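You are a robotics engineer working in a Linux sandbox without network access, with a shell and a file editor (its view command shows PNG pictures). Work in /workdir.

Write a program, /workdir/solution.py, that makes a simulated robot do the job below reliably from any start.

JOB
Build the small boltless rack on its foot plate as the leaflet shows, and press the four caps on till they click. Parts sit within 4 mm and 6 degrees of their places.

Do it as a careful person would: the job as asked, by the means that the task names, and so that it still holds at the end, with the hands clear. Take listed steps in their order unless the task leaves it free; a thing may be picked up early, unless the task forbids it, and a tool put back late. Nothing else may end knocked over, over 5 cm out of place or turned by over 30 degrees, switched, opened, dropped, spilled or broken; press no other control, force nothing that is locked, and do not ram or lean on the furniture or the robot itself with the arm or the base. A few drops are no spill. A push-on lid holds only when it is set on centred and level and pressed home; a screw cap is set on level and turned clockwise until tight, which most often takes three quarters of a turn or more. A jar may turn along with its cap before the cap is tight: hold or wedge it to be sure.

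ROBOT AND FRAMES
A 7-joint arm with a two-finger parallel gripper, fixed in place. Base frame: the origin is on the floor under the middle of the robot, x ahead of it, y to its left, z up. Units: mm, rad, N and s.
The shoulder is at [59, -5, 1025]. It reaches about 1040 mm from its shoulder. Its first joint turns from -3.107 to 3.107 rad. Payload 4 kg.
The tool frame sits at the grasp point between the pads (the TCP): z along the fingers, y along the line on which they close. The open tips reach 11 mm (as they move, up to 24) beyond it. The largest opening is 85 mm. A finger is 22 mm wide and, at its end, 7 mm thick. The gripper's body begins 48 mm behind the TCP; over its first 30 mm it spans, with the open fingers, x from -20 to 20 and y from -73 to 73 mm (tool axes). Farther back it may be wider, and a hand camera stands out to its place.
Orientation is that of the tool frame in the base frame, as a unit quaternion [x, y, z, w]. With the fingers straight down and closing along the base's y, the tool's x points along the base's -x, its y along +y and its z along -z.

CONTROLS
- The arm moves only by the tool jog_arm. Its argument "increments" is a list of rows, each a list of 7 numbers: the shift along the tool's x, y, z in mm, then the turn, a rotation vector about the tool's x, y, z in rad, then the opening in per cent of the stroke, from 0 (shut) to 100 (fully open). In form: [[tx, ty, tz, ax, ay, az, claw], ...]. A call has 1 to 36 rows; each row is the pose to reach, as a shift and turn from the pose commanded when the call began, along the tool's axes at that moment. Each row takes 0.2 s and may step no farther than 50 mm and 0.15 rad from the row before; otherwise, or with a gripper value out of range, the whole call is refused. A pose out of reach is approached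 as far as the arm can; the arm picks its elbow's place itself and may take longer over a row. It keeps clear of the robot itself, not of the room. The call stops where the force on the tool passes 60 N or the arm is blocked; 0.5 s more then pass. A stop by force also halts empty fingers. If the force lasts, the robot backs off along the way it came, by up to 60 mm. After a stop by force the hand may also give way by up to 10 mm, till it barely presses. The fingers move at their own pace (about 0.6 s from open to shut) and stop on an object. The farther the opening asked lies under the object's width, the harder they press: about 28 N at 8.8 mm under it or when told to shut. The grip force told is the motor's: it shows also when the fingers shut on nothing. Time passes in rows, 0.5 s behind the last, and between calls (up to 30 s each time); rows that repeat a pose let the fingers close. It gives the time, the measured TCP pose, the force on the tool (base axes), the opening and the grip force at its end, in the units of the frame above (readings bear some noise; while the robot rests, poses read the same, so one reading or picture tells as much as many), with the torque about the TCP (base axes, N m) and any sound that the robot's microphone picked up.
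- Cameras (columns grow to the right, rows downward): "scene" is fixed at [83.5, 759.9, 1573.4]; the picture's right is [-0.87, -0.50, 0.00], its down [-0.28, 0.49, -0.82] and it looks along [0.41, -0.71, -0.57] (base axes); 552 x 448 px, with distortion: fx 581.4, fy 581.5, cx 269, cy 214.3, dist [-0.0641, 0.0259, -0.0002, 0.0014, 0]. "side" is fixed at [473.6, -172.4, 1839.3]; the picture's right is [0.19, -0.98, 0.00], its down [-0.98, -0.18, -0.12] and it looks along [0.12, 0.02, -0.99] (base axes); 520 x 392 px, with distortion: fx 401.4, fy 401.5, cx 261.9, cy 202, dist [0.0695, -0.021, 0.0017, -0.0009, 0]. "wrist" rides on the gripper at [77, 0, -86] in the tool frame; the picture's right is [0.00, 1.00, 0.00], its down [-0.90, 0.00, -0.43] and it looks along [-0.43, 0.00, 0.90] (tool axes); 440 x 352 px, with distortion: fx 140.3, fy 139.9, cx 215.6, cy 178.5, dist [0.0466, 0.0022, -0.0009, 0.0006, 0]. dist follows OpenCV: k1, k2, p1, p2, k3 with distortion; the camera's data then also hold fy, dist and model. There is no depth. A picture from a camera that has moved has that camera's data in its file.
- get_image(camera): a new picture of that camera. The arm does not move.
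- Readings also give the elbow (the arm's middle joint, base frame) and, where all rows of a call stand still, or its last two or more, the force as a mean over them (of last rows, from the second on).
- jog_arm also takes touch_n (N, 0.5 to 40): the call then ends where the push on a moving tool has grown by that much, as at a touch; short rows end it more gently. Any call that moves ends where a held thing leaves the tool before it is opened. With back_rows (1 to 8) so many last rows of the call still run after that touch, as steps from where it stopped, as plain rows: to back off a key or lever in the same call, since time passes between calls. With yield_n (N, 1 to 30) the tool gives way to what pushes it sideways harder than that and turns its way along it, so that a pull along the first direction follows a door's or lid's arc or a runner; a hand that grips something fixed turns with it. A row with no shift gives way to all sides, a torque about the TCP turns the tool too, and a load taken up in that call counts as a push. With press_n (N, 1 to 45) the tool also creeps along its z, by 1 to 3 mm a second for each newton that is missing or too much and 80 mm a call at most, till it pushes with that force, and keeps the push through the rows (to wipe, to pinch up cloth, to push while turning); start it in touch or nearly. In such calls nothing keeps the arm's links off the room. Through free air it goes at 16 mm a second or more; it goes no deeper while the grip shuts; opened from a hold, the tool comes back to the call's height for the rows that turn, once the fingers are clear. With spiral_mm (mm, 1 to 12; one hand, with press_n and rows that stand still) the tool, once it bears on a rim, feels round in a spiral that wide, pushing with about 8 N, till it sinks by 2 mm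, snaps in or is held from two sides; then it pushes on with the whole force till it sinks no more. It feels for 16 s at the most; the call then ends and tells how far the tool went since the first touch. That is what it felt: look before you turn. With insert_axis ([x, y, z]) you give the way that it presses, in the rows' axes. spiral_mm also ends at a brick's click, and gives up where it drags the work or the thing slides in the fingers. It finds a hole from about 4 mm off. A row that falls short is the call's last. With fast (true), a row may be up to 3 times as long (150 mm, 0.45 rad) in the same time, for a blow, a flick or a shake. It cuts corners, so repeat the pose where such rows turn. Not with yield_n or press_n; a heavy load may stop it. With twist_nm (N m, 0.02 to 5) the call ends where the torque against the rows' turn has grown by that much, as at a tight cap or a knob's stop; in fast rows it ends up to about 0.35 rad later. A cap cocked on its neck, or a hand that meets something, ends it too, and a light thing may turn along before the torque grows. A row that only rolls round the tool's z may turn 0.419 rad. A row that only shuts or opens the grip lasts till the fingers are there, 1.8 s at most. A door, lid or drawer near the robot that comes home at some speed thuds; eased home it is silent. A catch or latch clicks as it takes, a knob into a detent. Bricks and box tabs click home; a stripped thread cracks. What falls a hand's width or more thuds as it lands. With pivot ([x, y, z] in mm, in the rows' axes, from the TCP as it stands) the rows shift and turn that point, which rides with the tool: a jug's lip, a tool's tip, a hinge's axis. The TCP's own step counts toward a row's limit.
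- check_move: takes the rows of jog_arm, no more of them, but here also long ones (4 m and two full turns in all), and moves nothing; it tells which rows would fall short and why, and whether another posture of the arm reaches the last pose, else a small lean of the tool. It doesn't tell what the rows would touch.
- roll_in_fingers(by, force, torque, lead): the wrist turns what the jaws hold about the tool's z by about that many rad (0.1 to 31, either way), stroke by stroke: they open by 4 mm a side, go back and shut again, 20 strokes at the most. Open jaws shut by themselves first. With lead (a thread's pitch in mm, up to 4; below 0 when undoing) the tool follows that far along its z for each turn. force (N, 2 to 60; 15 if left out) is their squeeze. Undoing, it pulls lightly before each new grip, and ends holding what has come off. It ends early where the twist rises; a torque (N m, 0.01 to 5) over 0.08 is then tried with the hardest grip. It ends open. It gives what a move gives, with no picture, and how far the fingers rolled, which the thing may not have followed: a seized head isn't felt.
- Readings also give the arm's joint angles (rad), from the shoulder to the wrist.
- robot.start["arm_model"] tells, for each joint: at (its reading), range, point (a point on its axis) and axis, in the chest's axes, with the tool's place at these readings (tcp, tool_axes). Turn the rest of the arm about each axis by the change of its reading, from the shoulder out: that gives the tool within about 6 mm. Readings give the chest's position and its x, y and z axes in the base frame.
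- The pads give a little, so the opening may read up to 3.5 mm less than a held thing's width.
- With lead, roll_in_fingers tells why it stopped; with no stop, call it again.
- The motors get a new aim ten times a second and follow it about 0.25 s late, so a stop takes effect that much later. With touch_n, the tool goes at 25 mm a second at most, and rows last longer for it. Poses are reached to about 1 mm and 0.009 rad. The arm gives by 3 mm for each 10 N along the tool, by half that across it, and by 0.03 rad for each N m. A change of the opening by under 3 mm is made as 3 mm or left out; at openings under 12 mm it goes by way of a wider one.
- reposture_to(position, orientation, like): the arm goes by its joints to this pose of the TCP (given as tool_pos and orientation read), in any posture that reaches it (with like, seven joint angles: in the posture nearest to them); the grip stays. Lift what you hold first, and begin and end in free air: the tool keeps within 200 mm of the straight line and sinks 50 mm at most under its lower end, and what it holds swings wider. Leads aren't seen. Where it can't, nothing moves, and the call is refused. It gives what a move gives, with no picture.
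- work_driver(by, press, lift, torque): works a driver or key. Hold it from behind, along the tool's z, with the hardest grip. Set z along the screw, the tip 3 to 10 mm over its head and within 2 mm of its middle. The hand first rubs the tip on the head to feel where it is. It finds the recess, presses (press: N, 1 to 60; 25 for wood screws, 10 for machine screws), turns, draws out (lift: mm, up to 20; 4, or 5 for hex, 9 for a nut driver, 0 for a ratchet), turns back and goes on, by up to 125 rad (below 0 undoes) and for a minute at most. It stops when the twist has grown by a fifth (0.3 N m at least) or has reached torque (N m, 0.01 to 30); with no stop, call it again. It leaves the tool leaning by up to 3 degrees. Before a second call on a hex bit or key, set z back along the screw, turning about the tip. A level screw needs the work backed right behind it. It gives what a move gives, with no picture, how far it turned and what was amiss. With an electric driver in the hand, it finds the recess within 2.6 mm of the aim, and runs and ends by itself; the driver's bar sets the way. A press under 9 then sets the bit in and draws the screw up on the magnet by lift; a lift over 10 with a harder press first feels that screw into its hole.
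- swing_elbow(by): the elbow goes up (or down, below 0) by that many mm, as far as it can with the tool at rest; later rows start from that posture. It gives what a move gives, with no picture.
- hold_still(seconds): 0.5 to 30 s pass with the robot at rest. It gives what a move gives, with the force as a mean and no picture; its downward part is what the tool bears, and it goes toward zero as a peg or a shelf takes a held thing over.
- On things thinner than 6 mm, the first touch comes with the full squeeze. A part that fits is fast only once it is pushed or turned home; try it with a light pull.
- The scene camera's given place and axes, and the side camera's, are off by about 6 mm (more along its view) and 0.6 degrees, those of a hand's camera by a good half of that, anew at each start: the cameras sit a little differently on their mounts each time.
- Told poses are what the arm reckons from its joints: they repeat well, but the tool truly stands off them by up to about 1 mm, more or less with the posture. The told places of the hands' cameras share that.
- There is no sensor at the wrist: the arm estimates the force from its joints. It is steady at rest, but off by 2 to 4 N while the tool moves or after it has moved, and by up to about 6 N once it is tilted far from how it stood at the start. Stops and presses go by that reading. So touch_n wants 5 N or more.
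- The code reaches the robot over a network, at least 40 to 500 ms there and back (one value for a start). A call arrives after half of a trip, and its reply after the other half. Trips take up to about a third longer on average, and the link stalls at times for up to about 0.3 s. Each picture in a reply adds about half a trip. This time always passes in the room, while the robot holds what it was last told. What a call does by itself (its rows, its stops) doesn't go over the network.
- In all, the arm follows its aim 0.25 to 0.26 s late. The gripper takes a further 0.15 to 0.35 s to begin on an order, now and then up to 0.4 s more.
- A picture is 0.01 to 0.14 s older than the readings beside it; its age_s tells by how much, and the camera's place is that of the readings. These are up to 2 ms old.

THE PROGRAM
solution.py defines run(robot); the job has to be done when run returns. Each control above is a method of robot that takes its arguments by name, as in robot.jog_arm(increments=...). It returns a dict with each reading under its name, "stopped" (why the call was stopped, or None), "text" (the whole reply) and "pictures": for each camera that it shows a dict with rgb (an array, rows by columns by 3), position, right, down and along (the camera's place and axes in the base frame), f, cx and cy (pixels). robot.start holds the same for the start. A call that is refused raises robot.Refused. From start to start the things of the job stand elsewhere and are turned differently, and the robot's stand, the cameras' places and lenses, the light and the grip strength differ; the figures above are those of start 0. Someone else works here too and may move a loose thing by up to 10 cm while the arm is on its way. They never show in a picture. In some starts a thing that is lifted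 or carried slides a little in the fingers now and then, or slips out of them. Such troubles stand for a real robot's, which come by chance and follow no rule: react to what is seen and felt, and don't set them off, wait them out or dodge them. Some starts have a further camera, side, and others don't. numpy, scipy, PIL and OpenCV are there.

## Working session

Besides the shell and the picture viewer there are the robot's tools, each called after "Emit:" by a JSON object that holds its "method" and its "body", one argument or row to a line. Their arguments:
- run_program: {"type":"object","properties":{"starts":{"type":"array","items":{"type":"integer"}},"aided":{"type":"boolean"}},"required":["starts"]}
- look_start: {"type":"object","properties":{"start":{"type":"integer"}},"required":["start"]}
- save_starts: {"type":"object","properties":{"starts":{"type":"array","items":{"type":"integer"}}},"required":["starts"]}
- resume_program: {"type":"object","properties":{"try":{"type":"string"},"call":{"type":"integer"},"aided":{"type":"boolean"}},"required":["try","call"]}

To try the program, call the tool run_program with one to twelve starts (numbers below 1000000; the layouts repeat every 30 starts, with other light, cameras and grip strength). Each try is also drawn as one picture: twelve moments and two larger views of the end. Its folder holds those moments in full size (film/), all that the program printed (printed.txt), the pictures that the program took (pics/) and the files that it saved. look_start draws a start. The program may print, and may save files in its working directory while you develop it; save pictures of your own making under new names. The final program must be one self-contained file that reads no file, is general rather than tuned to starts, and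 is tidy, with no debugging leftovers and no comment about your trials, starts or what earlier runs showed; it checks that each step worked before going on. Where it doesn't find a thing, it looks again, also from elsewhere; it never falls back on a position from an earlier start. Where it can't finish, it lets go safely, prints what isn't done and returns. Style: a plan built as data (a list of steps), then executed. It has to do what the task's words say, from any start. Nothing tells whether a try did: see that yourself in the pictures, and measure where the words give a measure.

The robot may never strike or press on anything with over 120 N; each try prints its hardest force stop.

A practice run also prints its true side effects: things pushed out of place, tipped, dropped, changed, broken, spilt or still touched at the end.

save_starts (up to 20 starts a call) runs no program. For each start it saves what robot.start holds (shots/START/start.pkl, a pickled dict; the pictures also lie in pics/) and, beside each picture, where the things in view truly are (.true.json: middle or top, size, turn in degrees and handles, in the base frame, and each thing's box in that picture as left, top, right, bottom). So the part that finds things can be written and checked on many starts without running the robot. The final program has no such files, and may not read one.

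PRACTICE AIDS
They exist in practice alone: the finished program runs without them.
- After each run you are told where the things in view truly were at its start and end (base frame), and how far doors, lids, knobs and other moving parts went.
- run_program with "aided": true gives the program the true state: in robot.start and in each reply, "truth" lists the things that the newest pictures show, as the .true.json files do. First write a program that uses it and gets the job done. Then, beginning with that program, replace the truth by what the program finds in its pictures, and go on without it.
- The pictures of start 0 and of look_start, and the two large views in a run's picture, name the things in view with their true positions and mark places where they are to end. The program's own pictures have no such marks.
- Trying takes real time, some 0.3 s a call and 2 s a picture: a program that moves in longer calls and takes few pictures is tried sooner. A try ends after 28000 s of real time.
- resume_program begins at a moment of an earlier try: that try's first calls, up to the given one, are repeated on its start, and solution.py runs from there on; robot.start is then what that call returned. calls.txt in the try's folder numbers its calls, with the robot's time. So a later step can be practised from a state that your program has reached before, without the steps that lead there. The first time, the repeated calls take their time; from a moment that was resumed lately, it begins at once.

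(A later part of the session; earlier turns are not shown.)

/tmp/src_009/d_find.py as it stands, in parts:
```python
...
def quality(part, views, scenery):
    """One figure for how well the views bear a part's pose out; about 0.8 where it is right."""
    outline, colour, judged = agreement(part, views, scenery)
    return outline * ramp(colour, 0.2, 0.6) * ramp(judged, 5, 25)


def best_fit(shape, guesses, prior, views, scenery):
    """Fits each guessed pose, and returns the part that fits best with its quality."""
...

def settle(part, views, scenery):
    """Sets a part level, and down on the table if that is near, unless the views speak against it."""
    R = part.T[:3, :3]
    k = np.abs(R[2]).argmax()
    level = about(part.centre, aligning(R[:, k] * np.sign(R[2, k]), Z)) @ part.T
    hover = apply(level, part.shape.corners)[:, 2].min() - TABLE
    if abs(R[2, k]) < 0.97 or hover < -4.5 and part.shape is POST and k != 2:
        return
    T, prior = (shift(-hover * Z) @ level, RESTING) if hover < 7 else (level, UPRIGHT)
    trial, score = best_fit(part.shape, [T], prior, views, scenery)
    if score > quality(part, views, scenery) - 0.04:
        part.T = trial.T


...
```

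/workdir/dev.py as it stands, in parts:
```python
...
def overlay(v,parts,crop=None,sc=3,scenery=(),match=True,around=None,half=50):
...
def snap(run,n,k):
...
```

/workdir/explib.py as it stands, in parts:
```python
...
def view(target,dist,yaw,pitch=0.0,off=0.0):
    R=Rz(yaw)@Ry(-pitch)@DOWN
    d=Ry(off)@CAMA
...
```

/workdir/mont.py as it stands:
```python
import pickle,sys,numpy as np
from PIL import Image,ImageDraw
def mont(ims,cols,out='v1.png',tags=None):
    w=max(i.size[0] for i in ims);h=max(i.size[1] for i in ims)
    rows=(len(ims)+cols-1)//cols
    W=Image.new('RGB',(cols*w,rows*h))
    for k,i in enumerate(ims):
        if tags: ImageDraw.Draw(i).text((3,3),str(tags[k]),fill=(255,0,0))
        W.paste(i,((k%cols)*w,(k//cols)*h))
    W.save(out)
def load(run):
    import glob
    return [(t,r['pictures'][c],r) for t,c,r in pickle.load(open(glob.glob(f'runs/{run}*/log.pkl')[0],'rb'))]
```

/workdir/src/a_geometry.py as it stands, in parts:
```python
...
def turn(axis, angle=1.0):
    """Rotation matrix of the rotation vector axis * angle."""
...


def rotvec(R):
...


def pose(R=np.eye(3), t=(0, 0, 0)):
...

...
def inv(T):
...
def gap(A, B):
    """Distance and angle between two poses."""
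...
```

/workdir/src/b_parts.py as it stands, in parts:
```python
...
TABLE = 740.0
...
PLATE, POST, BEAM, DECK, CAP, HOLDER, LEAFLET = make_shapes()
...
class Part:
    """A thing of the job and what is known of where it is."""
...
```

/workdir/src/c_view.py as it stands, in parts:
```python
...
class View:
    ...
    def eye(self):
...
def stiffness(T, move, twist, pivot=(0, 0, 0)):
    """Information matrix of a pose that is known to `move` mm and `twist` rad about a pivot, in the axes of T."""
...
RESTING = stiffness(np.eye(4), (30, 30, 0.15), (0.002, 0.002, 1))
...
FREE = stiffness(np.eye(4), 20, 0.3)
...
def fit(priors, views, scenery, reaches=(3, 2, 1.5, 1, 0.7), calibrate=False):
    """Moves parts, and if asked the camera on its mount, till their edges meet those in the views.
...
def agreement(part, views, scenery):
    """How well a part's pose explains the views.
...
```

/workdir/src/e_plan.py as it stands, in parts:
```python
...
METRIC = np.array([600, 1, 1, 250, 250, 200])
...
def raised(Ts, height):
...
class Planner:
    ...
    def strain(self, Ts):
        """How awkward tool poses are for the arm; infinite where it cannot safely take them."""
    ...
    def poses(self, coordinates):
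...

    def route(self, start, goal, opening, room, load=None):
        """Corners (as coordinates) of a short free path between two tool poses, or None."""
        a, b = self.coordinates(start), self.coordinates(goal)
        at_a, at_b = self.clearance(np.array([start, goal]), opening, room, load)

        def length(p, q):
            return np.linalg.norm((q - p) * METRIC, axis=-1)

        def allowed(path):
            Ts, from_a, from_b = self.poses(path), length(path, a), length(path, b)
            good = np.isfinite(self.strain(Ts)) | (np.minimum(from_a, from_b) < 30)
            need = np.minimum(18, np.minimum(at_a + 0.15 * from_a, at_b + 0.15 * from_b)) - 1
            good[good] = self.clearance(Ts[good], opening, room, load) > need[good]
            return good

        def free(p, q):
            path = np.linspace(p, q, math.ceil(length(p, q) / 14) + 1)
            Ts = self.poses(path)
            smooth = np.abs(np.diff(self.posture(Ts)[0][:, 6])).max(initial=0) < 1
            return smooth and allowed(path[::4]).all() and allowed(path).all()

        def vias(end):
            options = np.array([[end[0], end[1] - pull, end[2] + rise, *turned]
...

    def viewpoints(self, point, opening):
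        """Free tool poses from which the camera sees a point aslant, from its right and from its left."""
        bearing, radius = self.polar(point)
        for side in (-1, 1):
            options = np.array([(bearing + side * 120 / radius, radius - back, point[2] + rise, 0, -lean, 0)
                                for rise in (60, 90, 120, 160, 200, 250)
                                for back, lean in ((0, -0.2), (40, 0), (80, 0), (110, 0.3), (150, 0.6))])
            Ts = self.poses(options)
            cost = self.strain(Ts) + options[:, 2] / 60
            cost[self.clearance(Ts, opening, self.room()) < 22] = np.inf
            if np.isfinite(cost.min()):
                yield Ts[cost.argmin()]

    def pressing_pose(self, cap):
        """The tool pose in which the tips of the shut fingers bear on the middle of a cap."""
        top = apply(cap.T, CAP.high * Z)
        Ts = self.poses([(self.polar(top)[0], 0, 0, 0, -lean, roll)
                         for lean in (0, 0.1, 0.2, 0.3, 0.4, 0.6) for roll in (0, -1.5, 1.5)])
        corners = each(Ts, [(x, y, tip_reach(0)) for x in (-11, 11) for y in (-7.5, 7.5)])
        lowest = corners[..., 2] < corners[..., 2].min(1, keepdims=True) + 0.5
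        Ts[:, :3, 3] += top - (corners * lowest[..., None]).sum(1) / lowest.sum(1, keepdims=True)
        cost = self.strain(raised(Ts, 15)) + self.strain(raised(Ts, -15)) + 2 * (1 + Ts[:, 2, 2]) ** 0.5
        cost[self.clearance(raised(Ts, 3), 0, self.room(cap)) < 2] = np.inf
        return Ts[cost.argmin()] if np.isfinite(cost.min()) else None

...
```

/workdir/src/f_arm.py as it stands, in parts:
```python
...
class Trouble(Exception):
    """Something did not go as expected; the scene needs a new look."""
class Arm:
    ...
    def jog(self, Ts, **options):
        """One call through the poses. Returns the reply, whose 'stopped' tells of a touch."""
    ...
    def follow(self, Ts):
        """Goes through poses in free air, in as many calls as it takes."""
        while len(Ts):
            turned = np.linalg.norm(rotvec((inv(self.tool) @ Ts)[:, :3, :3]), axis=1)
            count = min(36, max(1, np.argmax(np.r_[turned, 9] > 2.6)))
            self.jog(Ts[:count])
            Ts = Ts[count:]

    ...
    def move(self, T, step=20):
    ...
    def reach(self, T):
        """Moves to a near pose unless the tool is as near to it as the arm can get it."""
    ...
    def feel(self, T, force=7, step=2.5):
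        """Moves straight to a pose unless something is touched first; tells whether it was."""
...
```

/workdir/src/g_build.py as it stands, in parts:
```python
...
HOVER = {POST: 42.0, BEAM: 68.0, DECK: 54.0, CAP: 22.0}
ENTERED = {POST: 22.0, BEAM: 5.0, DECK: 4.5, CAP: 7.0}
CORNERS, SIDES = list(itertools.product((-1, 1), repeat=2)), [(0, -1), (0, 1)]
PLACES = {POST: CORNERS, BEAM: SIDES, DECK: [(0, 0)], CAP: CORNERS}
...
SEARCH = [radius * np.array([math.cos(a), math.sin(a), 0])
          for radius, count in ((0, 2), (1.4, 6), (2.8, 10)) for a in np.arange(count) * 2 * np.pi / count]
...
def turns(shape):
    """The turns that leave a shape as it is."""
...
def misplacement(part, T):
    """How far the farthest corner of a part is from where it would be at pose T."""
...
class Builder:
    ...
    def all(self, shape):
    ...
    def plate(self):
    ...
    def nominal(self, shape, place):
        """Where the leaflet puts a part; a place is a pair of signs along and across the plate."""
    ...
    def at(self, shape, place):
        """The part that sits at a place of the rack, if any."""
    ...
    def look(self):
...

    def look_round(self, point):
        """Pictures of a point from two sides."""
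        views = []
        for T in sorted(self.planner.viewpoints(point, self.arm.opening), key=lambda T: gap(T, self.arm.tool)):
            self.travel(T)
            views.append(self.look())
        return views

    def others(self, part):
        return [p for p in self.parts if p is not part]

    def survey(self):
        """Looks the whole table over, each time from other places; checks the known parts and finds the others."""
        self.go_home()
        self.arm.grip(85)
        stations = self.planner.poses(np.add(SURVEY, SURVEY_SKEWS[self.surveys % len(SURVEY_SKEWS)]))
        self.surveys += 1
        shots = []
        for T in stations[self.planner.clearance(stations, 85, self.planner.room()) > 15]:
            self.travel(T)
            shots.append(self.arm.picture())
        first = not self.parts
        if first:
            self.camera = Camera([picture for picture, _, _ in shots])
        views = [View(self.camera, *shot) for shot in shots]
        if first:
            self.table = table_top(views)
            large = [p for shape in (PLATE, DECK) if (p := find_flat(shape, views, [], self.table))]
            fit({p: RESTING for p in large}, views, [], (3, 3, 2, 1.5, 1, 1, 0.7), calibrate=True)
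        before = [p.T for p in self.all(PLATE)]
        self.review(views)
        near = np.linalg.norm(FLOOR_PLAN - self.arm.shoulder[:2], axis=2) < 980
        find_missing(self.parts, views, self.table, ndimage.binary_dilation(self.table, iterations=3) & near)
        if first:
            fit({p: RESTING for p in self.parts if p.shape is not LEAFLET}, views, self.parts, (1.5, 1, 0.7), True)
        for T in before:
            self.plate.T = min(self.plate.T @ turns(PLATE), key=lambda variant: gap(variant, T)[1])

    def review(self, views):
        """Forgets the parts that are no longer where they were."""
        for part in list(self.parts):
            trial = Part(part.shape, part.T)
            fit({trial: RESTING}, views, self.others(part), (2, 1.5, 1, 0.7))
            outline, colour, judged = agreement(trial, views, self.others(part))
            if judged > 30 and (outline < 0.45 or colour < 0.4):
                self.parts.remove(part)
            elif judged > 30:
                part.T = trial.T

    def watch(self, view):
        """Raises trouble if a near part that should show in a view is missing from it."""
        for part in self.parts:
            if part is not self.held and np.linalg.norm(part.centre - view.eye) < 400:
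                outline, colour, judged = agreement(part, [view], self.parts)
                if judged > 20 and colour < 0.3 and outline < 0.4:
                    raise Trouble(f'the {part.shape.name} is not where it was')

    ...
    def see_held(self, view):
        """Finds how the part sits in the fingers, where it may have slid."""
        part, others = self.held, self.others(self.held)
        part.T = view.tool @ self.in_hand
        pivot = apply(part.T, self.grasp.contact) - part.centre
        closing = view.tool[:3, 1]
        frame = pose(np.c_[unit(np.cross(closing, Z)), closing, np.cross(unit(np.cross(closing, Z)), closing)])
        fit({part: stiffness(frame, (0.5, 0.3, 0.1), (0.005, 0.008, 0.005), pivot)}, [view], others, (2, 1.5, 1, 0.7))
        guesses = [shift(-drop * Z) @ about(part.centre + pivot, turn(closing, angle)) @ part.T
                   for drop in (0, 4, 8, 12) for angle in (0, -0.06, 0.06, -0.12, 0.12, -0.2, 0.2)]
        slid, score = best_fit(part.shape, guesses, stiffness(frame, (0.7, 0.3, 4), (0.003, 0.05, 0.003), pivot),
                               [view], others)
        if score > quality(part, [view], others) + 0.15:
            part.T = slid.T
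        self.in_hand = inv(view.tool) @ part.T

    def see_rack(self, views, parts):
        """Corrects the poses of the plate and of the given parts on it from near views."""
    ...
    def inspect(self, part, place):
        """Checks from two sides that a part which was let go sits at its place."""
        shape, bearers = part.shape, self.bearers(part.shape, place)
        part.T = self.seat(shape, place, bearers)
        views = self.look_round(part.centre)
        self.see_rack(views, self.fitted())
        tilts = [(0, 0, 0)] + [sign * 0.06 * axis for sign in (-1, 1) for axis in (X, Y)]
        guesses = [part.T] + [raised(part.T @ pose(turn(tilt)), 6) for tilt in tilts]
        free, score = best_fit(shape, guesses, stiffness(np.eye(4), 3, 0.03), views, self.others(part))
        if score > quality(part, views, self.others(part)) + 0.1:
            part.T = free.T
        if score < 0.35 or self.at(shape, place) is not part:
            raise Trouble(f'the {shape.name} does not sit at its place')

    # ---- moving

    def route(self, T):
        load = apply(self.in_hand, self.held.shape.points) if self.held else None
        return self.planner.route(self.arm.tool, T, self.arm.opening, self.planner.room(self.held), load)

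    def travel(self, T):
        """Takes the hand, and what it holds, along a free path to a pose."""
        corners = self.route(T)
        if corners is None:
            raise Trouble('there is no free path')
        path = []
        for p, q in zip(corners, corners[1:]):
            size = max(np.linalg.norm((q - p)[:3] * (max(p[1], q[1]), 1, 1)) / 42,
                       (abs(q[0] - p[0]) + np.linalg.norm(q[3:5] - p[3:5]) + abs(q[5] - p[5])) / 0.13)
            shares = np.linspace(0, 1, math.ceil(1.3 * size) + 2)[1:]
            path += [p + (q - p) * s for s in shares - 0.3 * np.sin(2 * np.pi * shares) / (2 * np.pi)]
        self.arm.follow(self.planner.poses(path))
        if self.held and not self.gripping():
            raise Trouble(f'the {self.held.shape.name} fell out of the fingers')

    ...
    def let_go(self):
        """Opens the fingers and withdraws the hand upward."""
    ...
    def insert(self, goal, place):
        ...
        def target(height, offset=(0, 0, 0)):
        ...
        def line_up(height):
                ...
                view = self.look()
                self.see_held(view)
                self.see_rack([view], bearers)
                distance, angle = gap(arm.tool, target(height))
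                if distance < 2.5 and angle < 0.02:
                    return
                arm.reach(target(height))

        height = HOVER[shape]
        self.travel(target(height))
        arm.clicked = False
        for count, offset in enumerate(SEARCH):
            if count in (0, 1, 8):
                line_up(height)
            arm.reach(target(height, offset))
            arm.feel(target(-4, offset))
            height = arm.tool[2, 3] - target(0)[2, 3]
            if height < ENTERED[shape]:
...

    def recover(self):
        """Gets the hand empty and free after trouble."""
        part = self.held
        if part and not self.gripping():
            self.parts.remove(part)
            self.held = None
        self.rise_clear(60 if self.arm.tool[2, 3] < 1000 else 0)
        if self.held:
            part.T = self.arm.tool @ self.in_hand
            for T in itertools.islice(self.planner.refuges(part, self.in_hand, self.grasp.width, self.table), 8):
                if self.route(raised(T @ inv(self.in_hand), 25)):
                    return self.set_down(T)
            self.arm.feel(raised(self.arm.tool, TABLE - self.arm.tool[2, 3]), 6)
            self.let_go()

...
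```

View /workdir/runs/010_start11/film.png

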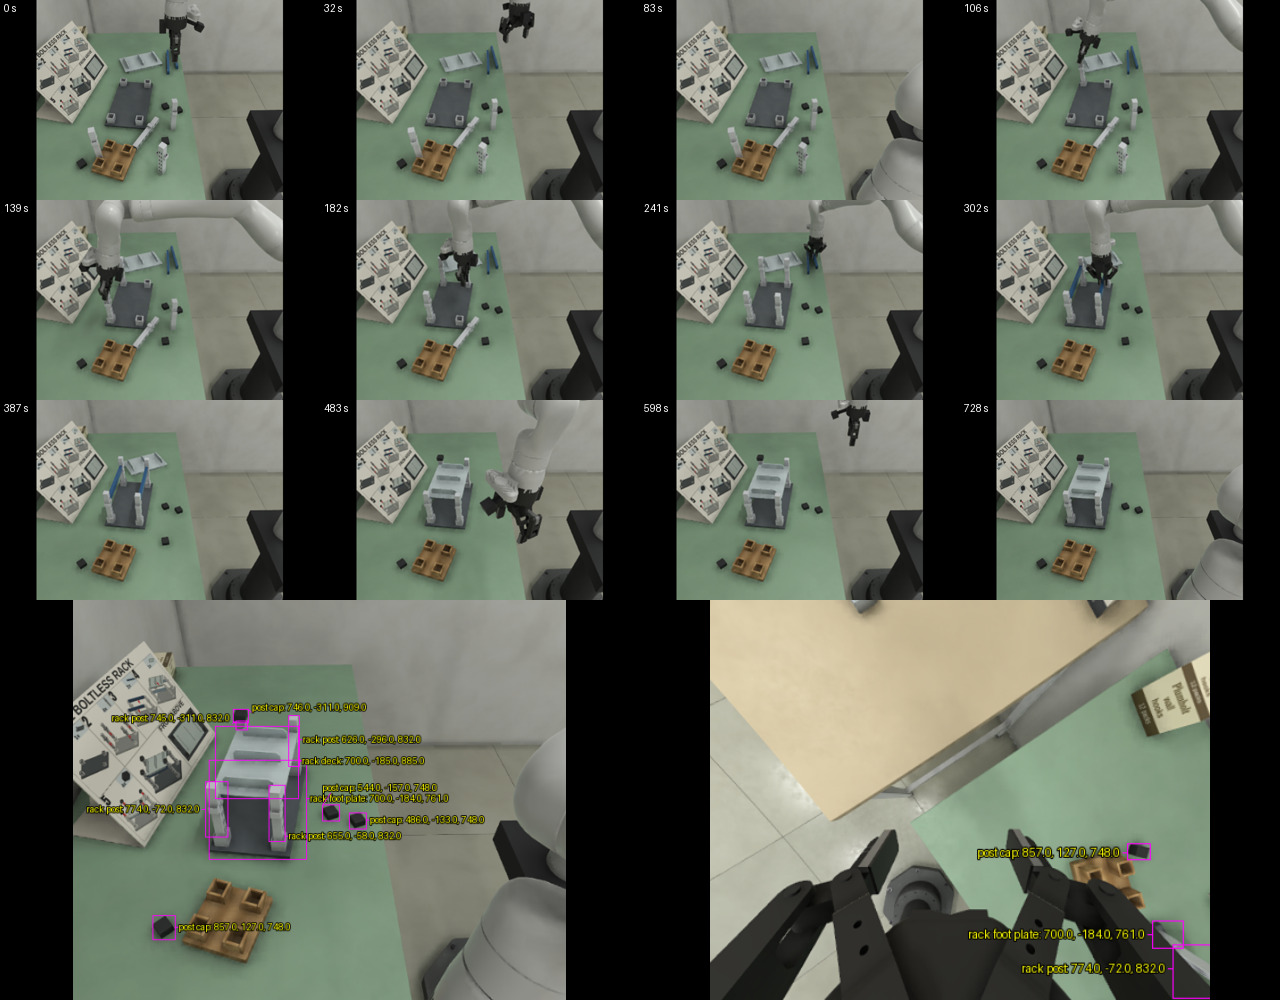

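```bash
cd /workdir && grep -v "^ *[0-9.]* *\.[0-9]* jog" runs/010_start1/log.txt | awk '$1>270 && $1<315' | cut -c1-190; grep -v "^ *[0-9.]* *\.[0-9]* jog" runs/010_start0/log.txt | awk '$1>250 && $1<263' | cut -c1-290
```

```text
 273.0   PIC 31
 275.5   PIC 32
 275.5   rack foot [0.4, -0.1] q0.70/231 ; post [0.4, -0.5] q0.26/121 ; post [0.3, -0.3] q0.00/12 ; post [0.5, -0.1] q0.79/145 ; post [0.2, -0.1] q0.62/96 ; beam [0.0, -0.1] q0.87/274
 275.5   INSPECT beam mis 1.3 T[-0.8, -0.4, -0.2] t0/0 y-0
 275.5 PUT beam (0, 1)
 275.5  TAKE [ 512. -658.  749.] contact [ 0.  0. 12.] close 1 lean 23/23 roll 0.00 open 34.0 final
 283.1   PIC 33
 283.1   confirm beam [0.5, 1.6, 0.0] [-0.0, 0.0, -0.4] [  0.82   0.75 138.25] T[0.2, 3.8, 3.0] t0/7 y-0
 287.6   feel False left [0.7, 0.1, 0.6] [-0.2, -0.0, -0.3]
 296.3   PIC 34
 296.3   held beam pre T[-3.3, 0.3, 3.6] t0/0 y-0 fit [-0.1, 0.3, 0.0] [-0.1, 0.0, 0.0] [ 1.  1. 81.] post T[-3.2, -0.1, 3.6] t0/0 y-0
 296.3   rack foot [0.1, -0.5] q0.79/58 ; post [0.2, -0.4] q0.02/7 ; post [0.2, -0.3] q0.74/44
 297.6   PIC 35
 297.6   held beam pre T[-3.1, 0.5, 3.4] t1/0 y-0 fit [-0.1, -0.1, -0.0] [0.0, 0.0, -0.1] [ 1.  1. 82.] post T[-2.9, 0.6, 3.4] t1/0 y-0
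 297.6   rack foot [0.2, -0.1] q0.76/57 ; post [0.3, 0.1] q0.00/6 ; post [0.3, 0.1] q0.70/43
 304.5   feel False left [0.2, -0.0, 1.2] [-0.3, 0.0, 0.1]
 310.7   PIC 36
 313.2   PIC 37
 313.2   rack foot [-0.3, -0.3] q0.74/244 ; post [-0.4, -0.6] q0.50/133 ; post [-0.6, -0.7] q0.25/136 ; post [-0.1, 0.2] q0.00/0 ; post [-0.9, -0.5] q0.68/167 ; beam [-0.2, 0.4] q0.80/168 ; 
 313.2   INSPECT beam mis 2.3 T[-0.4, 0.6, -0.6] t0/1 y-0
 313.2 PUT deck (0, 0)
 313.2  TAKE [ 689. -537.  758.] contact [ 0. 20. 24.] close 0 lean 23/23 roll 0.00 open 25.0 final
 251.9   feel False left [0.6, 0.1, 5.2] [0.1, -0.3, -0.0]
 260.0   PIC 30
 262.5   PIC 31
 262.5   rack foot [0.0, -0.4] q0.75/247 ; post [-0.6, -0.7] q0.75/117 ; post [0.2, -0.2] q0.68/167 ; post [0.2, -0.9] q0.65/89 ; post [0.2, -0.6] q0.65/204 ; beam [0.2, 0.0] q0.83/273
 262.5   INSPECT beam mis 5.2 T[0.6, -2.9, -1.3] t0/3 y-0
 262.5 PUT beam (0, 1)
 262.5  TAKE [ 625. -440.  752.] contact [ 0.  0. 12.] close 1 lean 23/23 roll 0.00 open 34.0 final
```

```bash
cd /workdir && cat > /tmp/a.py <<'EOF'
exec(open('dev.py').read())
ims=[]
for n,k in ((0,30),(0,31),(1,31),(1,32)):
    v,parts,held,s=snap('010',n,k)
    ims.append(overlay(v,parts,(0,0,440,260),2))
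W=Image.new('RGB',(880*2,1040))
for i,m in enumerate(ims): W.paste(m,(880*(i%2),520*(i//2)))
W.save('v1.png')
EOF
python /tmp/a.py
```

```text
(no output)
```

View /workdir/v1.png

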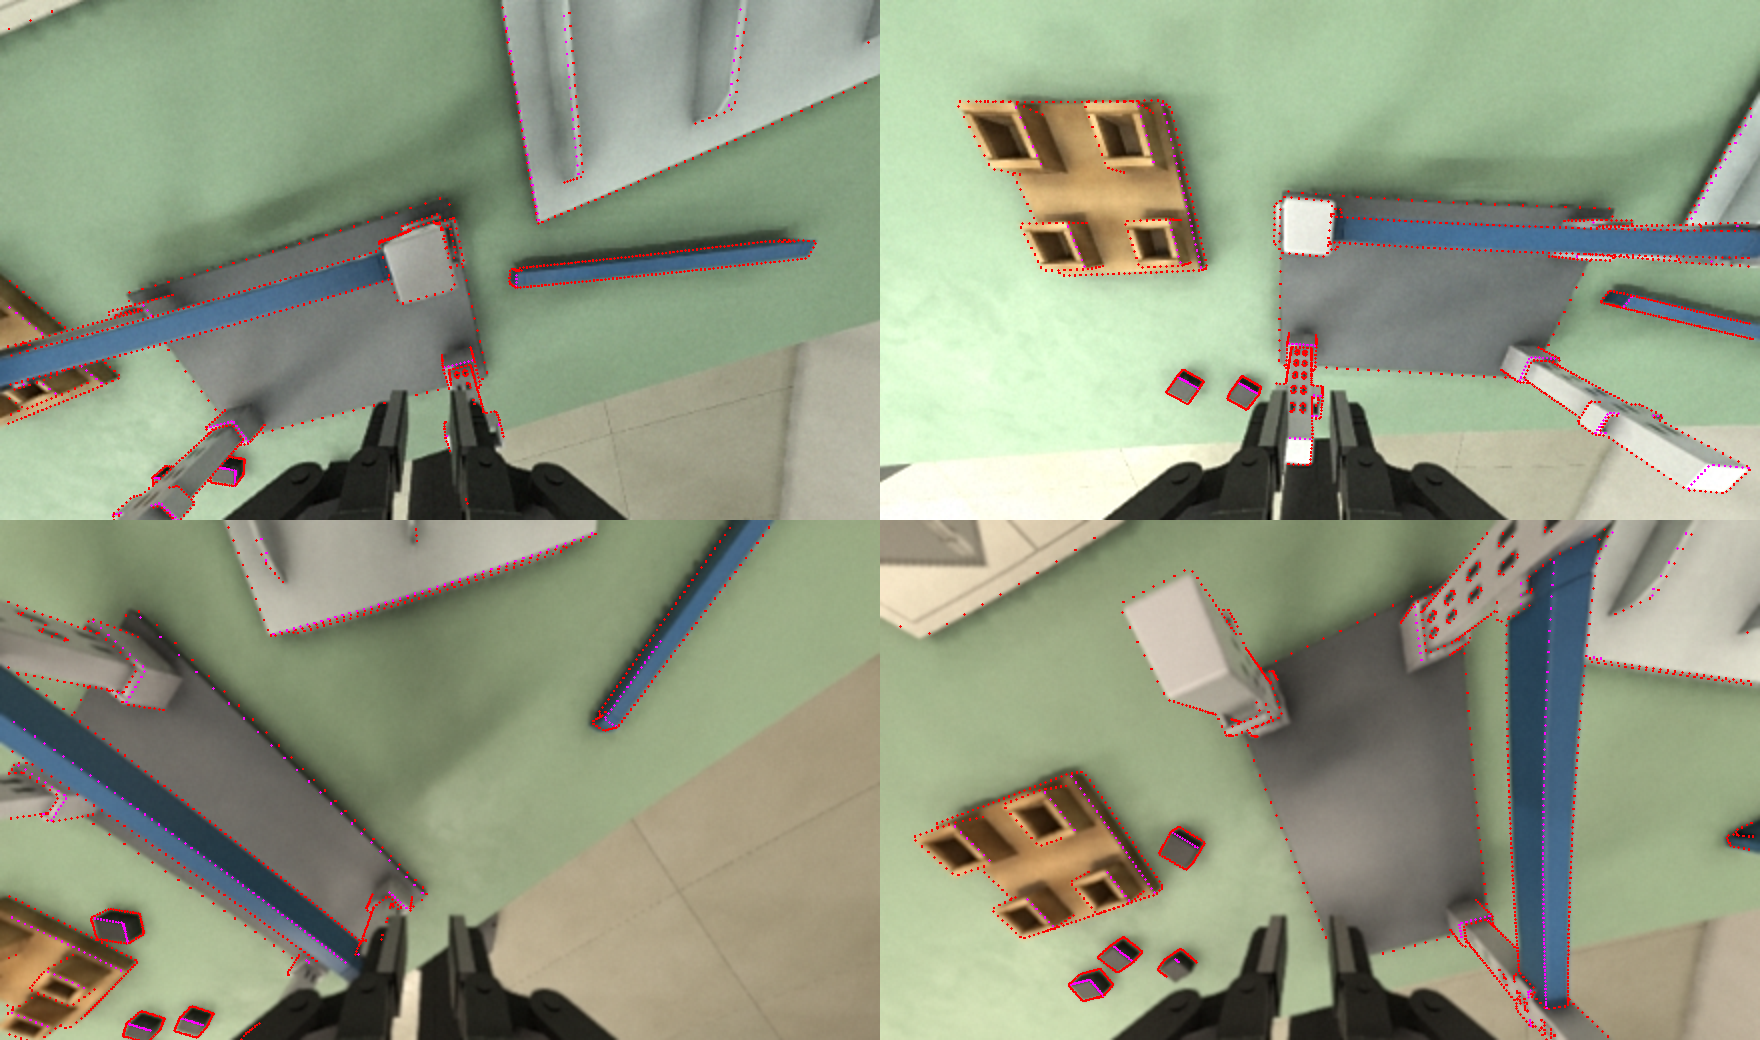

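```bash
cd /workdir && cat > /tmp/a.py <<'EOF'
exec(open('dev.py').read())
for n in (0,1,3,11):
    Ms=[]
    for f in sorted(glob.glob(f'runs/010_start{n}/s0*.pkl')):
        s=pickle.load(open(f,'rb')); p,tool,o=s['shot']
        u,_,v=np.linalg.svd(np.array([p['right'],p['down'],p['along']],float).T)
        Ms.append((inv(tool)@pose(u@v,p['position']),p.get('age_s'),s['t']))
    M=np.median([m[0] for m in Ms],0)
    g=np.array([gap(M,m[0]) for m in Ms])
    print(n,len(Ms),'median',np.median(g,0)*[1,1000],[(k,round(a,1),round(b*1000),Ms[k][1]) for k,(a,b) in enumerate(g) if a>0.6 or b>0.003])
print(p.keys())
EOF
python /tmp/a.py;  awk '$1>262 && $1<276' runs/010_start1/log.txt | cut -c1-190
```

```text
0 100 median [0.56 1.33] [(0, np.float64(0.6), 1, 0.026), (1, np.float64(0.9), 1, 0.024), (4, np.float64(1.1), 1, 0.038), (6, np.float64(0.9), 2, 0.023), (11, np.float64(1.2), 1, 0.041), (16, np.float64(0.7), 0, 0.024), (19, np.float64(0.6), 2, 0.049), (20, np.float64(1.4), 2, 0.046), (24, np.float64(1.4), 1, 0.047), (25, np.float64(1.2), 1, 0.042), (28, np.float64(0.8), 1, 0.036), (29, np.float64(1.3), 2, 0.044), (32, np.float64(1.1), 2, 0.037), (33, np.float64(1.2), 1, 0.033), (34, np.float64(0.6), 2, 0.021), (35, np.float64(0.7), 1, 0.025), (37, np.float64(0.9), 3, 0.022), (43, np.float64(1.4), 2, 0.042), (44, np.float64(0.6), 2, 0.035), (50, np.float64(0.7), 1, 0.027), (52, np.float64(0.9), 2, 0.045), (53, np.float64(2.0), 1, 0.033), (55, np.float64(1.0), 1, 0.024), (59, np.float64(0.7), 1, 0.039), (61, np.float64(0.8), 1, 0.025), (62, np.float64(0.8), 1, 0.033), (63, np.float64(1.4), 2, 0.03), (68, np.float64(1.0), 2, 0.047), (69, np.float64(0.8), 2, 0.046), (70, np.float64(0.9), 1, 0.02), (71, np.float64(0.6), 2, 0.049), (72, np.float64(1.1), 1, 0.024), (73, np.float64(0.6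), 3, 0.043), (75, np.float64(0.9), 2, 0.047), (76, np.float64(1.1), 1, 0.041), (77, np.float64(0.9), 1, 0.029), (80, np.float64(0.6), 1, 0.042), (82, np.float64(0.6), 1, 0.038), (87, np.float64(1.1), 1, 0.022), (88, np.float64(1.2), 2, 0.04), (89, np.float64(1.2), 2, 0.028), (91, np.float64(0.7), 1, 0.018), (95, np.float64(0.7), 2, 0.033), (96, np.float64(0.7), 1, 0.041), (97, np.float64(1.1), 0, 0.04), (99, np.float64(1.0), 1, 0.034)]
1 100 median [0.58 1.62] [(1, np.float64(1.1), 1, 0.141), (3, np.float64(0.8), 3, 0.129), (4, np.float64(1.1), 2, 0.135), (8, np.float64(0.9), 0, 0.119), (9, np.float64(0.8), 2, 0.136), (10, np.float64(0.7), 1, 0.13), (11, np.float64(1.1), 1, 0.142), (12, np.float64(0.8), 6, 0.132), (13, np.float64(1.4), 3, 0.122), (17, np.float64(1.0), 1, 0.124), (21, np.float64(1.2), 2, 0.133), (22, np.float64(1.6), 1, 0.132), (23, np.float64(0.9), 2, 0.113), (26, np.float64(1.1), 3, 0.122), (28, np.float64(0.6), 2, 0.139), (29, np.float64(1.2), 2, 0.11), (31, np.float64(0.8), 1, 0.137), (33, np.float64(1.0), 2, 0.128), (38, np.float64(0.8), 2, 0.115), (39, np.float64(0.9), 2, 0.138), (41, np.float64(0.9), 2, 0.133), (42, np.float64(1.3), 2, 0.138), (44, np.float64(0.8), 2, 0.121), (47, np.float64(0.9), 1, 0.123), (48, np.float64(1.5), 3, 0.127), (49, np.float64(0.8), 1, 0.12), (53, np.float64(0.6), 2, 0.111), (56, np.float64(1.3), 2, 0.128), (58, np.float64(1.1), 1, 0.135), (60, np.float64(0.4), 4, 0.136), (63, np.float64(1.1), 2, 0.14), (64, np.float64(0.7), 2, 0.134), (65, np.float64(1.2), 1, 0.117), (68, np.float64(0.8), 2, 0.141), (69, np.float64(0.8), 1, 0.125), (70, np.float64(0.6), 3, 0.121), (71, np.float64(1.2), 3, 0.141), (75, np.float64(0.7), 1, 0.131), (77, np.float64(0.7), 2, 0.122), (80, np.float64(0.9), 2, 0.122), (82, np.float64(0.6), 2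, 0.129), (83, np.float64(1.4), 2, 0.128), (84, np.float64(1.1), 2, 0.122), (86, np.float64(0.9), 1, 0.13), (91, np.float64(0.8), 2, 0.129), (92, np.float64(1.4), 3, 0.123), (93, np.float64(1.1), 1, 0.114), (94, np.float64(1.0), 2, 0.116), (97, np.float64(0.9), 1, 0.113), (99, np.float64(0.9), 1, 0.114)]
3 100 median [0.61 1.78] [(0, np.float64(1.0), 1, 0.044), (1, np.float64(1.1), 2, 0.035), (4, np.float64(1.0), 2, 0.048), (5, np.float64(0.9), 1, 0.048), (6, np.float64(0.7), 2, 0.049), (8, np.float64(0.7), 2, 0.031), (9, np.float64(0.7), 2, 0.032), (11, np.float64(1.0), 2, 0.043), (16, np.float64(1.1), 2, 0.033), (20, np.float64(0.8), 2, 0.036), (22, np.float64(0.8), 1, 0.046), (24, np.float64(1.4), 3, 0.016), (26, np.float64(0.9), 1, 0.022), (28, np.float64(1.2), 3, 0.044), (29, np.float64(1.2), 2, 0.031), (30, np.float64(1.4), 2, 0.023), (33, np.float64(1.8), 2, 0.029), (34, np.float64(1.4), 3, 0.036), (35, np.float64(1.3), 1, 0.027), (38, np.float64(1.8), 3, 0.036), (43, np.float64(0.6), 2, 0.039), (47, np.float64(1.2), 2, 0.031), (48, np.float64(1.6), 3, 0.032), (49, np.float64(0.5), 3, 0.021), (50, np.float64(0.8), 2, 0.045), (54, np.float64(0.6), 3, 0.037), (55, np.float64(0.6), 1, 0.048), (56, np.float64(0.9), 1, 0.042), (57, np.float64(0.9), 2, 0.042), (58, np.float64(1.4), 2, 0.043), (60, np.float64(0.7), 2, 0.042), (63, np.float64(1.3), 2, 0.035), (64, np.float64(0.9), 2, 0.026), (65, np.float64(1.3), 2, 0.026), (66, np.float64(0.3), 3, 0.048), (67, np.float64(1.2), 2, 0.041), (68, np.float64(0.6), 2, 0.019), (69, np.float64(0.6), 4, 0.039), (70, np.float64(1.0), 2, 0.04), (71, np.float64(0.7), 2, 0.043), (72, np.float64(1.1), 2, 0.044), (75, np.float64(1.0), 3, 0.044), (76, np.float64(0.9), 1, 0.031), (77, np.float64(1.2), 1, 0.032), (81, np.float64(1.1), 2,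 0.045), (82, np.float64(1.2), 1, 0.046), (83, np.float64(1.3), 2, 0.043), (84, np.float64(1.5), 3, 0.034), (86, np.float64(0.8), 4, 0.033), (87, np.float64(0.7), 3, 0.033), (89, np.float64(0.7), 2, 0.031), (92, np.float64(1.7), 5, 0.03), (93, np.float64(1.0), 1, 0.031), (94, np.float64(1.7), 3, 0.025), (99, np.float64(1.5), 2, 0.026)]
11 100 median [0.62 1.68] [(0, np.float64(0.9), 2, 0.042), (1, np.float64(0.9), 1, 0.022), (4, np.float64(0.7), 1, 0.025), (6, np.float64(1.3), 3, 0.028), (7, np.float64(0.7), 2, 0.036), (11, np.float64(0.9), 1, 0.016), (12, np.float64(0.6), 2, 0.022), (16, np.float64(0.9), 2, 0.025), (18, np.float64(0.6), 3, 0.035), (19, np.float64(0.8), 1, 0.02), (20, np.float64(0.7), 2, 0.019), (22, np.float64(0.8), 1, 0.024), (23, np.float64(0.4), 4, 0.032), (24, np.float64(0.7), 1, 0.037), (25, np.float64(1.1), 2, 0.038), (28, np.float64(1.0), 3, 0.032), (29, np.float64(1.2), 2, 0.04), (30, np.float64(1.1), 2, 0.031), (33, np.float64(1.4), 1, 0.019), (34, np.float64(1.3), 2, 0.033), (37, np.float64(0.8), 1, 0.026), (38, np.float64(0.8), 3, 0.021), (39, np.float64(1.1), 3, 0.035), (41, np.float64(0.8), 2, 0.032), (45, np.float64(1.0), 1, 0.035), (47, np.float64(0.9), 2, 0.026), (48, np.float64(0.6), 1, 0.043), (49, np.float64(0.9), 3, 0.032), (50, np.float64(1.2), 2, 0.023), (53, np.float64(0.6), 1, 0.041), (54, np.float64(1.1), 4, 0.035), (60, np.float64(0.8), 2, 0.046), (61, np.float64(0.6), 3, 0.038), (62, np.float64(0.8), 1, 0.03), (63, np.float64(0.7), 1, 0.02), (64, np.float64(1.3), 3, 0.019), (65, np.float64(1.9), 3, 0.018), (67, np.float64(1.6), 3, 0.041), (69, np.float64(1.0), 1, 0.027), (70, np.float64(0.6), 2, 0.022), (71, np.float64(0.9), 3, 0.045), (72, np.float64(0.5), 3, 0.014), (74, np.float64(1.1), 1, 0.018), (75, np.float64(1.2), 3, 0.032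), (76, np.float64(0.9), 1, 0.021), (78, np.float64(0.7), 1, 0.043), (81, np.float64(1.0), 2, 0.042), (82, np.float64(0.7), 2, 0.041), (83, np.float64(0.9), 1, 0.041), (86, np.float64(0.8), 1, 0.04), (91, np.float64(1.1), 2, 0.042), (92, np.float64(0.8), 2, 0.032), (93, np.float64(1.3), 2, 0.041), (96, np.float64(0.5), 3, 0.03), (98, np.float64(1.0), 2, 0.037), (99, np.float64(0.9), 1, 0.041)]
dict_keys(['position', 'right', 'down', 'along', 'f', 'cx', 'cy', 'fy', 'dist', 'model', 'age_s', 'rgb'])
 267.4    .105 jog 29 {'touch_n': 7} [602.3, -325.1, 879.0] F [-0.6, 0.8, 0.0] w 11.9 q3 0.0 stopped in row 29: the force on the tool changed by as much as was asked; the commanded pose now 
 267.4   feel True left [-0.1, -0.6, 4.1] [0.0, 0.1, 0.3]
 268.9    .106 jog 3  [602.3, -325.2, 878.9] F [0.7, 0.0, -1.0] w 19.2 q3 0.0 mean force: [0.59, 0.06, -0.96]
 270.5    .107 jog 5  [601.3, -324.7, 925.5] F [0.5, -0.4, -1.4] w 19.2 q3 0.1 
 273.0    .108 jog 9  [500.7, -394.0, 923.5] F [0.2, -0.4, -0.9] w 19.2 q3 0.2 
 273.0   PIC 31
 275.5    .110 jog 8  [615.8, -202.2, 923.2] F [0.1, -0.6, -0.1] w 19.2 q3 0.1 
 275.5   PIC 32
 275.5   rack foot [0.4, -0.1] q0.70/231 ; post [0.4, -0.5] q0.26/121 ; post [0.3, -0.3] q0.00/12 ; post [0.5, -0.1] q0.79/145 ; post [0.2, -0.1] q0.62/96 ; beam [0.0, -0.1] q0.87/274
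 275.5   INSPECT beam mis 1.3 T[-0.8, -0.4, -0.2] t0/0 y-0
 275.5 PUT beam (0, 1)
 275.5  TAKE [ 512. -658.  749.] contact [ 0.  0. 12.] close 1 lean 23/23 roll 0.00 open 34.0 final
```

```bash
cd /workdir && cat > ed.py <<'EOF'
def sub(f,a,b,n=1):
    f='/workdir/src/'+f if '/' not in f else f
    s=open(f).read(); assert s.count(a)>=1,(f,a); assert n==0 or s.count(a)==1,('ambiguous',f,a); open(f,'w').write(s.replace(a,b))
def between(f,a,b,new):
    f='/workdir/src/'+f if '/' not in f else f
    s=open(f).read(); i=s.index(a); j=s.index(b,i) if b else len(s); open(f,'w').write(s[:i]+new+s[j:])
EOF
python - <<'EOF'
from ed import *
sub('f_arm.py','''        """Goes through poses in free air, in as many calls as it takes."""
        while len(Ts):
            turned = np.linalg.norm(rotvec((inv(self.tool) @ Ts)[:, :3, :3]), axis=1)
            count = min(36, max(1, np.argmax(np.r_[turned, 9] > 2.6)))
            self.jog(Ts[:count])
''','''        """Goes through poses in free air, in as many calls as it takes, each of which ends at rest."""
        while len(Ts):
            turned = np.linalg.norm(rotvec((inv(self.tool) @ Ts)[:, :3, :3]), axis=1)
            count = min(33, max(1, np.argmax(np.r_[turned, 9] > 2.6)))
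            self.jog(np.r_[Ts[:count], [Ts[:count][-1]] * 3])
''')
sub('e_plan.py',"2 * (1 + Ts[:, 2, 2]) ** 0.5","1.5 * np.abs(Ts[:, :2, 2]).sum(1)")
sub('e_plan.py','''    def viewpoints(self, point, opening):''','''    def viewpoints(self, point, height, opening):''')
sub('e_plan.py',"point[2] + rise, 0, -lean, 0)\n                                for rise in (60, 90, 120, 160, 200, 250)","point[2] + height + more, 0, -lean, 0)\n                                for more in (0, 30, 60, 100, 140, 190)")
sub('e_plan.py','''    def route(self, start, goal, opening, room, load=None):
        """Corners (as coordinates) of a short free path between two tool poses, or None."""
''','''    def route(self, start, goal, opening, room, load=None):
        """Corners (as coordinates) of a short free path between two tool poses, or None.

        The room to spare must grow with the way from either end, least of all on the way straight up.
        """
''')
sub('e_plan.py','''            Ts, from_a, from_b = self.poses(path), length(path, a), length(path, b)
            good = np.isfinite(self.strain(Ts)) | (np.minimum(from_a, from_b) < 30)
            need = np.minimum(18, np.minimum(at_a + 0.15 * from_a, at_b + 0.15 * from_b)) - 1
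''','''            Ts = self.poses(path)
            good = np.isfinite(self.strain(Ts)) | (np.minimum(length(path, a), length(path, b)) < 30)
            from_a, from_b = (np.linalg.norm((path - end) * METRIC * (1, 1, 0.08, 1, 1, 1), axis=1) for end in (a, b))
            need = np.minimum(18, np.minimum(at_a + 0.15 * from_a, at_b + 0.15 * from_b)) - 1
''')
sub('g_build.py','''            shares = np.linspace(0, 1, math.ceil(1.3 * size) + 2)[1:]
            path += [p + (q - p) * s for s in shares - 0.3 * np.sin(2 * np.pi * shares) / (2 * np.pi)]
''','''            shares = np.linspace(0, 1, math.ceil(1.7 * size) + 3)[1:]
            path += [p + (q - p) * s for s in shares - 0.7 * np.sin(2 * np.pi * shares) / (2 * np.pi)]
''')
between('g_build.py',"    def look_round(","    def others(",'''    def look_round(self, part):
        """Pictures of a part from two sides."""
        height = 150 if part.shape in (BEAM, DECK) else 70
        views = []
        for T in sorted(self.planner.viewpoints(part.centre, height, self.arm.opening),
                        key=lambda T: gap(T, self.arm.tool)):
            self.travel(T)
            views.append(self.look())
        return views

''')
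sub('g_build.py','''        before = [p.T for p in self.all(PLATE)]
        self.review(views)
''','''        before = [p.T for p in self.all(PLATE)]
        self.review(views)
        known = list(self.parts)
''')
sub('g_build.py','''            self.plate.T = min(self.plate.T @ turns(PLATE), key=lambda variant: gap(variant, T)[1])
''','''            self.plate.T = min(self.plate.T @ turns(PLATE), key=lambda variant: gap(variant, T)[1])
        if self.at(DECK, (0, 0)):  # it hides the beams, and could not lie there without them
            self.parts[:] = [p for p in self.parts if p.shape is not BEAM] + \\
                [Part(BEAM, self.nominal(BEAM, side)) for side in SIDES]
        for part in [p for p in self.parts if p.shape in PLACES and p not in known + self.fitted()]:
            if not stands_on_table(part):
                near = self.look_round(part)
                part.T = best_fit(part.shape, [part.T], FREE, near + views, self.others(part))[0].T
                settle(part, near + views, self.others(part))
''')
between('g_build.py',"    def review(","    def watch(",'''    def review(self, views):
        """Forgets the parts that are no longer where they were."""
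        fitted = self.fitted() if self.all(PLATE) else []
        for part in list(self.parts):
            trial = Part(part.shape, part.T)
            fit({trial: RESTING}, views, self.others(part), (2, 1.5, 1, 0.7))
            outline, colour, judged = agreement(trial, views, self.others(part))
            if judged > 30 and (outline < (0.3 if part in fitted else 0.45) or colour < 0.4):
                self.parts.remove(part)
            elif judged > 30 and part not in fitted:
                part.T = trial.T

''')
sub('g_build.py',"""            if part is not self.held and np.linalg.norm(part.centre - view.eye) < 400:
""","""            if part is not self.held and part not in fitted and np.linalg.norm(part.centre - view.eye) < 400:
""")
sub('g_build.py','''is missing from it."""
''','''is missing from it."""
        fitted = self.fitted()
''')
sub('g_build.py',"        if score > quality(part, [view], others) + 0.15:\n","        if score > quality(part, [view], others) + (0.2 if part.shape is CAP else 0.1):\n")
between('g_build.py',"        views = self.look_round(part.centre)","    # ---- moving",'''        views = self.look_round(part)
        self.see_rack(views, [part] + bearers)
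        tilts = [(0, 0, 0)] + [sign * 0.06 * axis for sign in (-1, 1) for axis in (X, Y)]
        guesses = [part.T] + [raised(part.T @ pose(turn(tilt)), 6) for tilt in tilts]
        free, score = best_fit(shape, guesses, stiffness(np.eye(4), 3, 0.03), views, self.others(part))
        if score > quality(part, views, self.others(part)) + 0.1 and misplacement(free, part.T) > 5.5:
            part.T = free.T
        if score < 0.35 or self.at(shape, place) is not part:
            raise Trouble(f'the {shape.name} does not sit at its place')

''')
between('g_build.py',"        height = HOVER[shape]\n","    def recover(",'''        def entered(offset):
            arm.feel(target(-4, offset))
            height = arm.tool[2, 3] - target(0)[2, 3]
            if not 3 < height < ENTERED[shape]:
                return height <= 3
            arm.feel(target(-4, offset), 12)
            self.see_held(self.look())
            return gap(arm.tool, target(0))[1] < (0.035 if shape in (BEAM, DECK) else 0.15)

        height = HOVER[shape]
        self.travel(target(height))
        arm.clicked = False
        for count, offset in enumerate(SEARCH):
            if count in (0, 1, 4, 8, 13):
                line_up(height)
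            arm.reach(target(height, offset))
            if entered(offset):
                return self.let_go()
            height = max(arm.tool[2, 3] - target(0)[2, 3], ENTERED[shape]) + 8
            arm.move(raised(arm.tool, 8), 6)
        raise Trouble(f'the {shape.name} would not go in')

''')
sub('g_build.py',"ENTERED = {POST: 22.0, BEAM: 5.0, DECK: 4.5, CAP: 7.0}","ENTERED = {POST: 24.0, BEAM: 9.0, DECK: 5.5, CAP: 8.0}")
sub('d_find.py','''def settle(''','''def stands_on_table(part):
    return part.T[2, 2] > 0.9999 and abs(part.T[2, 3] - TABLE) < 2


def settle(''')
EOF
./build.sh; grep -h SURVEY runs/010_start{3,4,11}/log.txt | sed -n '2p;8p;15p' | cut -c60-420; python - <<'EOF'
import json,glob
print([(n,x['tilt']) for n in range(30) for f in glob.glob(f'/workdir/shots/{n}/pics/*scene.true.json') for x in json.load(open(f))['things'] if x['tilt']>2 and x['name'] in('post cap','rack beam','rack deck','rack foot plate','post holder')])
EOF
```

```text
built
.11] foot[575,-122,760] leaf[970,-56,837] post[620,156,760] deck[574,-122,885] beam[517,-107,864]t5 post[541,7,832] post[609,-252,831] post[491,-227,831] post[658,-17,831] cap[609,-250,909] cap[500,-319,748] cap[431,253,748] cap[775,122,748]
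.13] foot[549,-131,761] leaf[931,-100,837] post[672,131,760] deck[549,-132,885] beam[491,-125,863] post[597,-257,832] post[502,-6,832] post[622,-18,832] post[477,-243,832] cap[806,223,748] cap[621,-18,909] cap[596,-256,909] cap[483,88,749]
.3 ] foot[701,-184,760] leaf[1031,-299,837] post[741,113,760] beam[760,-191,862] post[627,-296,831] post[656,-57,831] post[775,-72,831] post[746,-311,831] cap[746,-311,908]t4 cap[487,-133,748] cap[858,127,748] cap[546,-157,748] deck[701,-185,885]
[]
```

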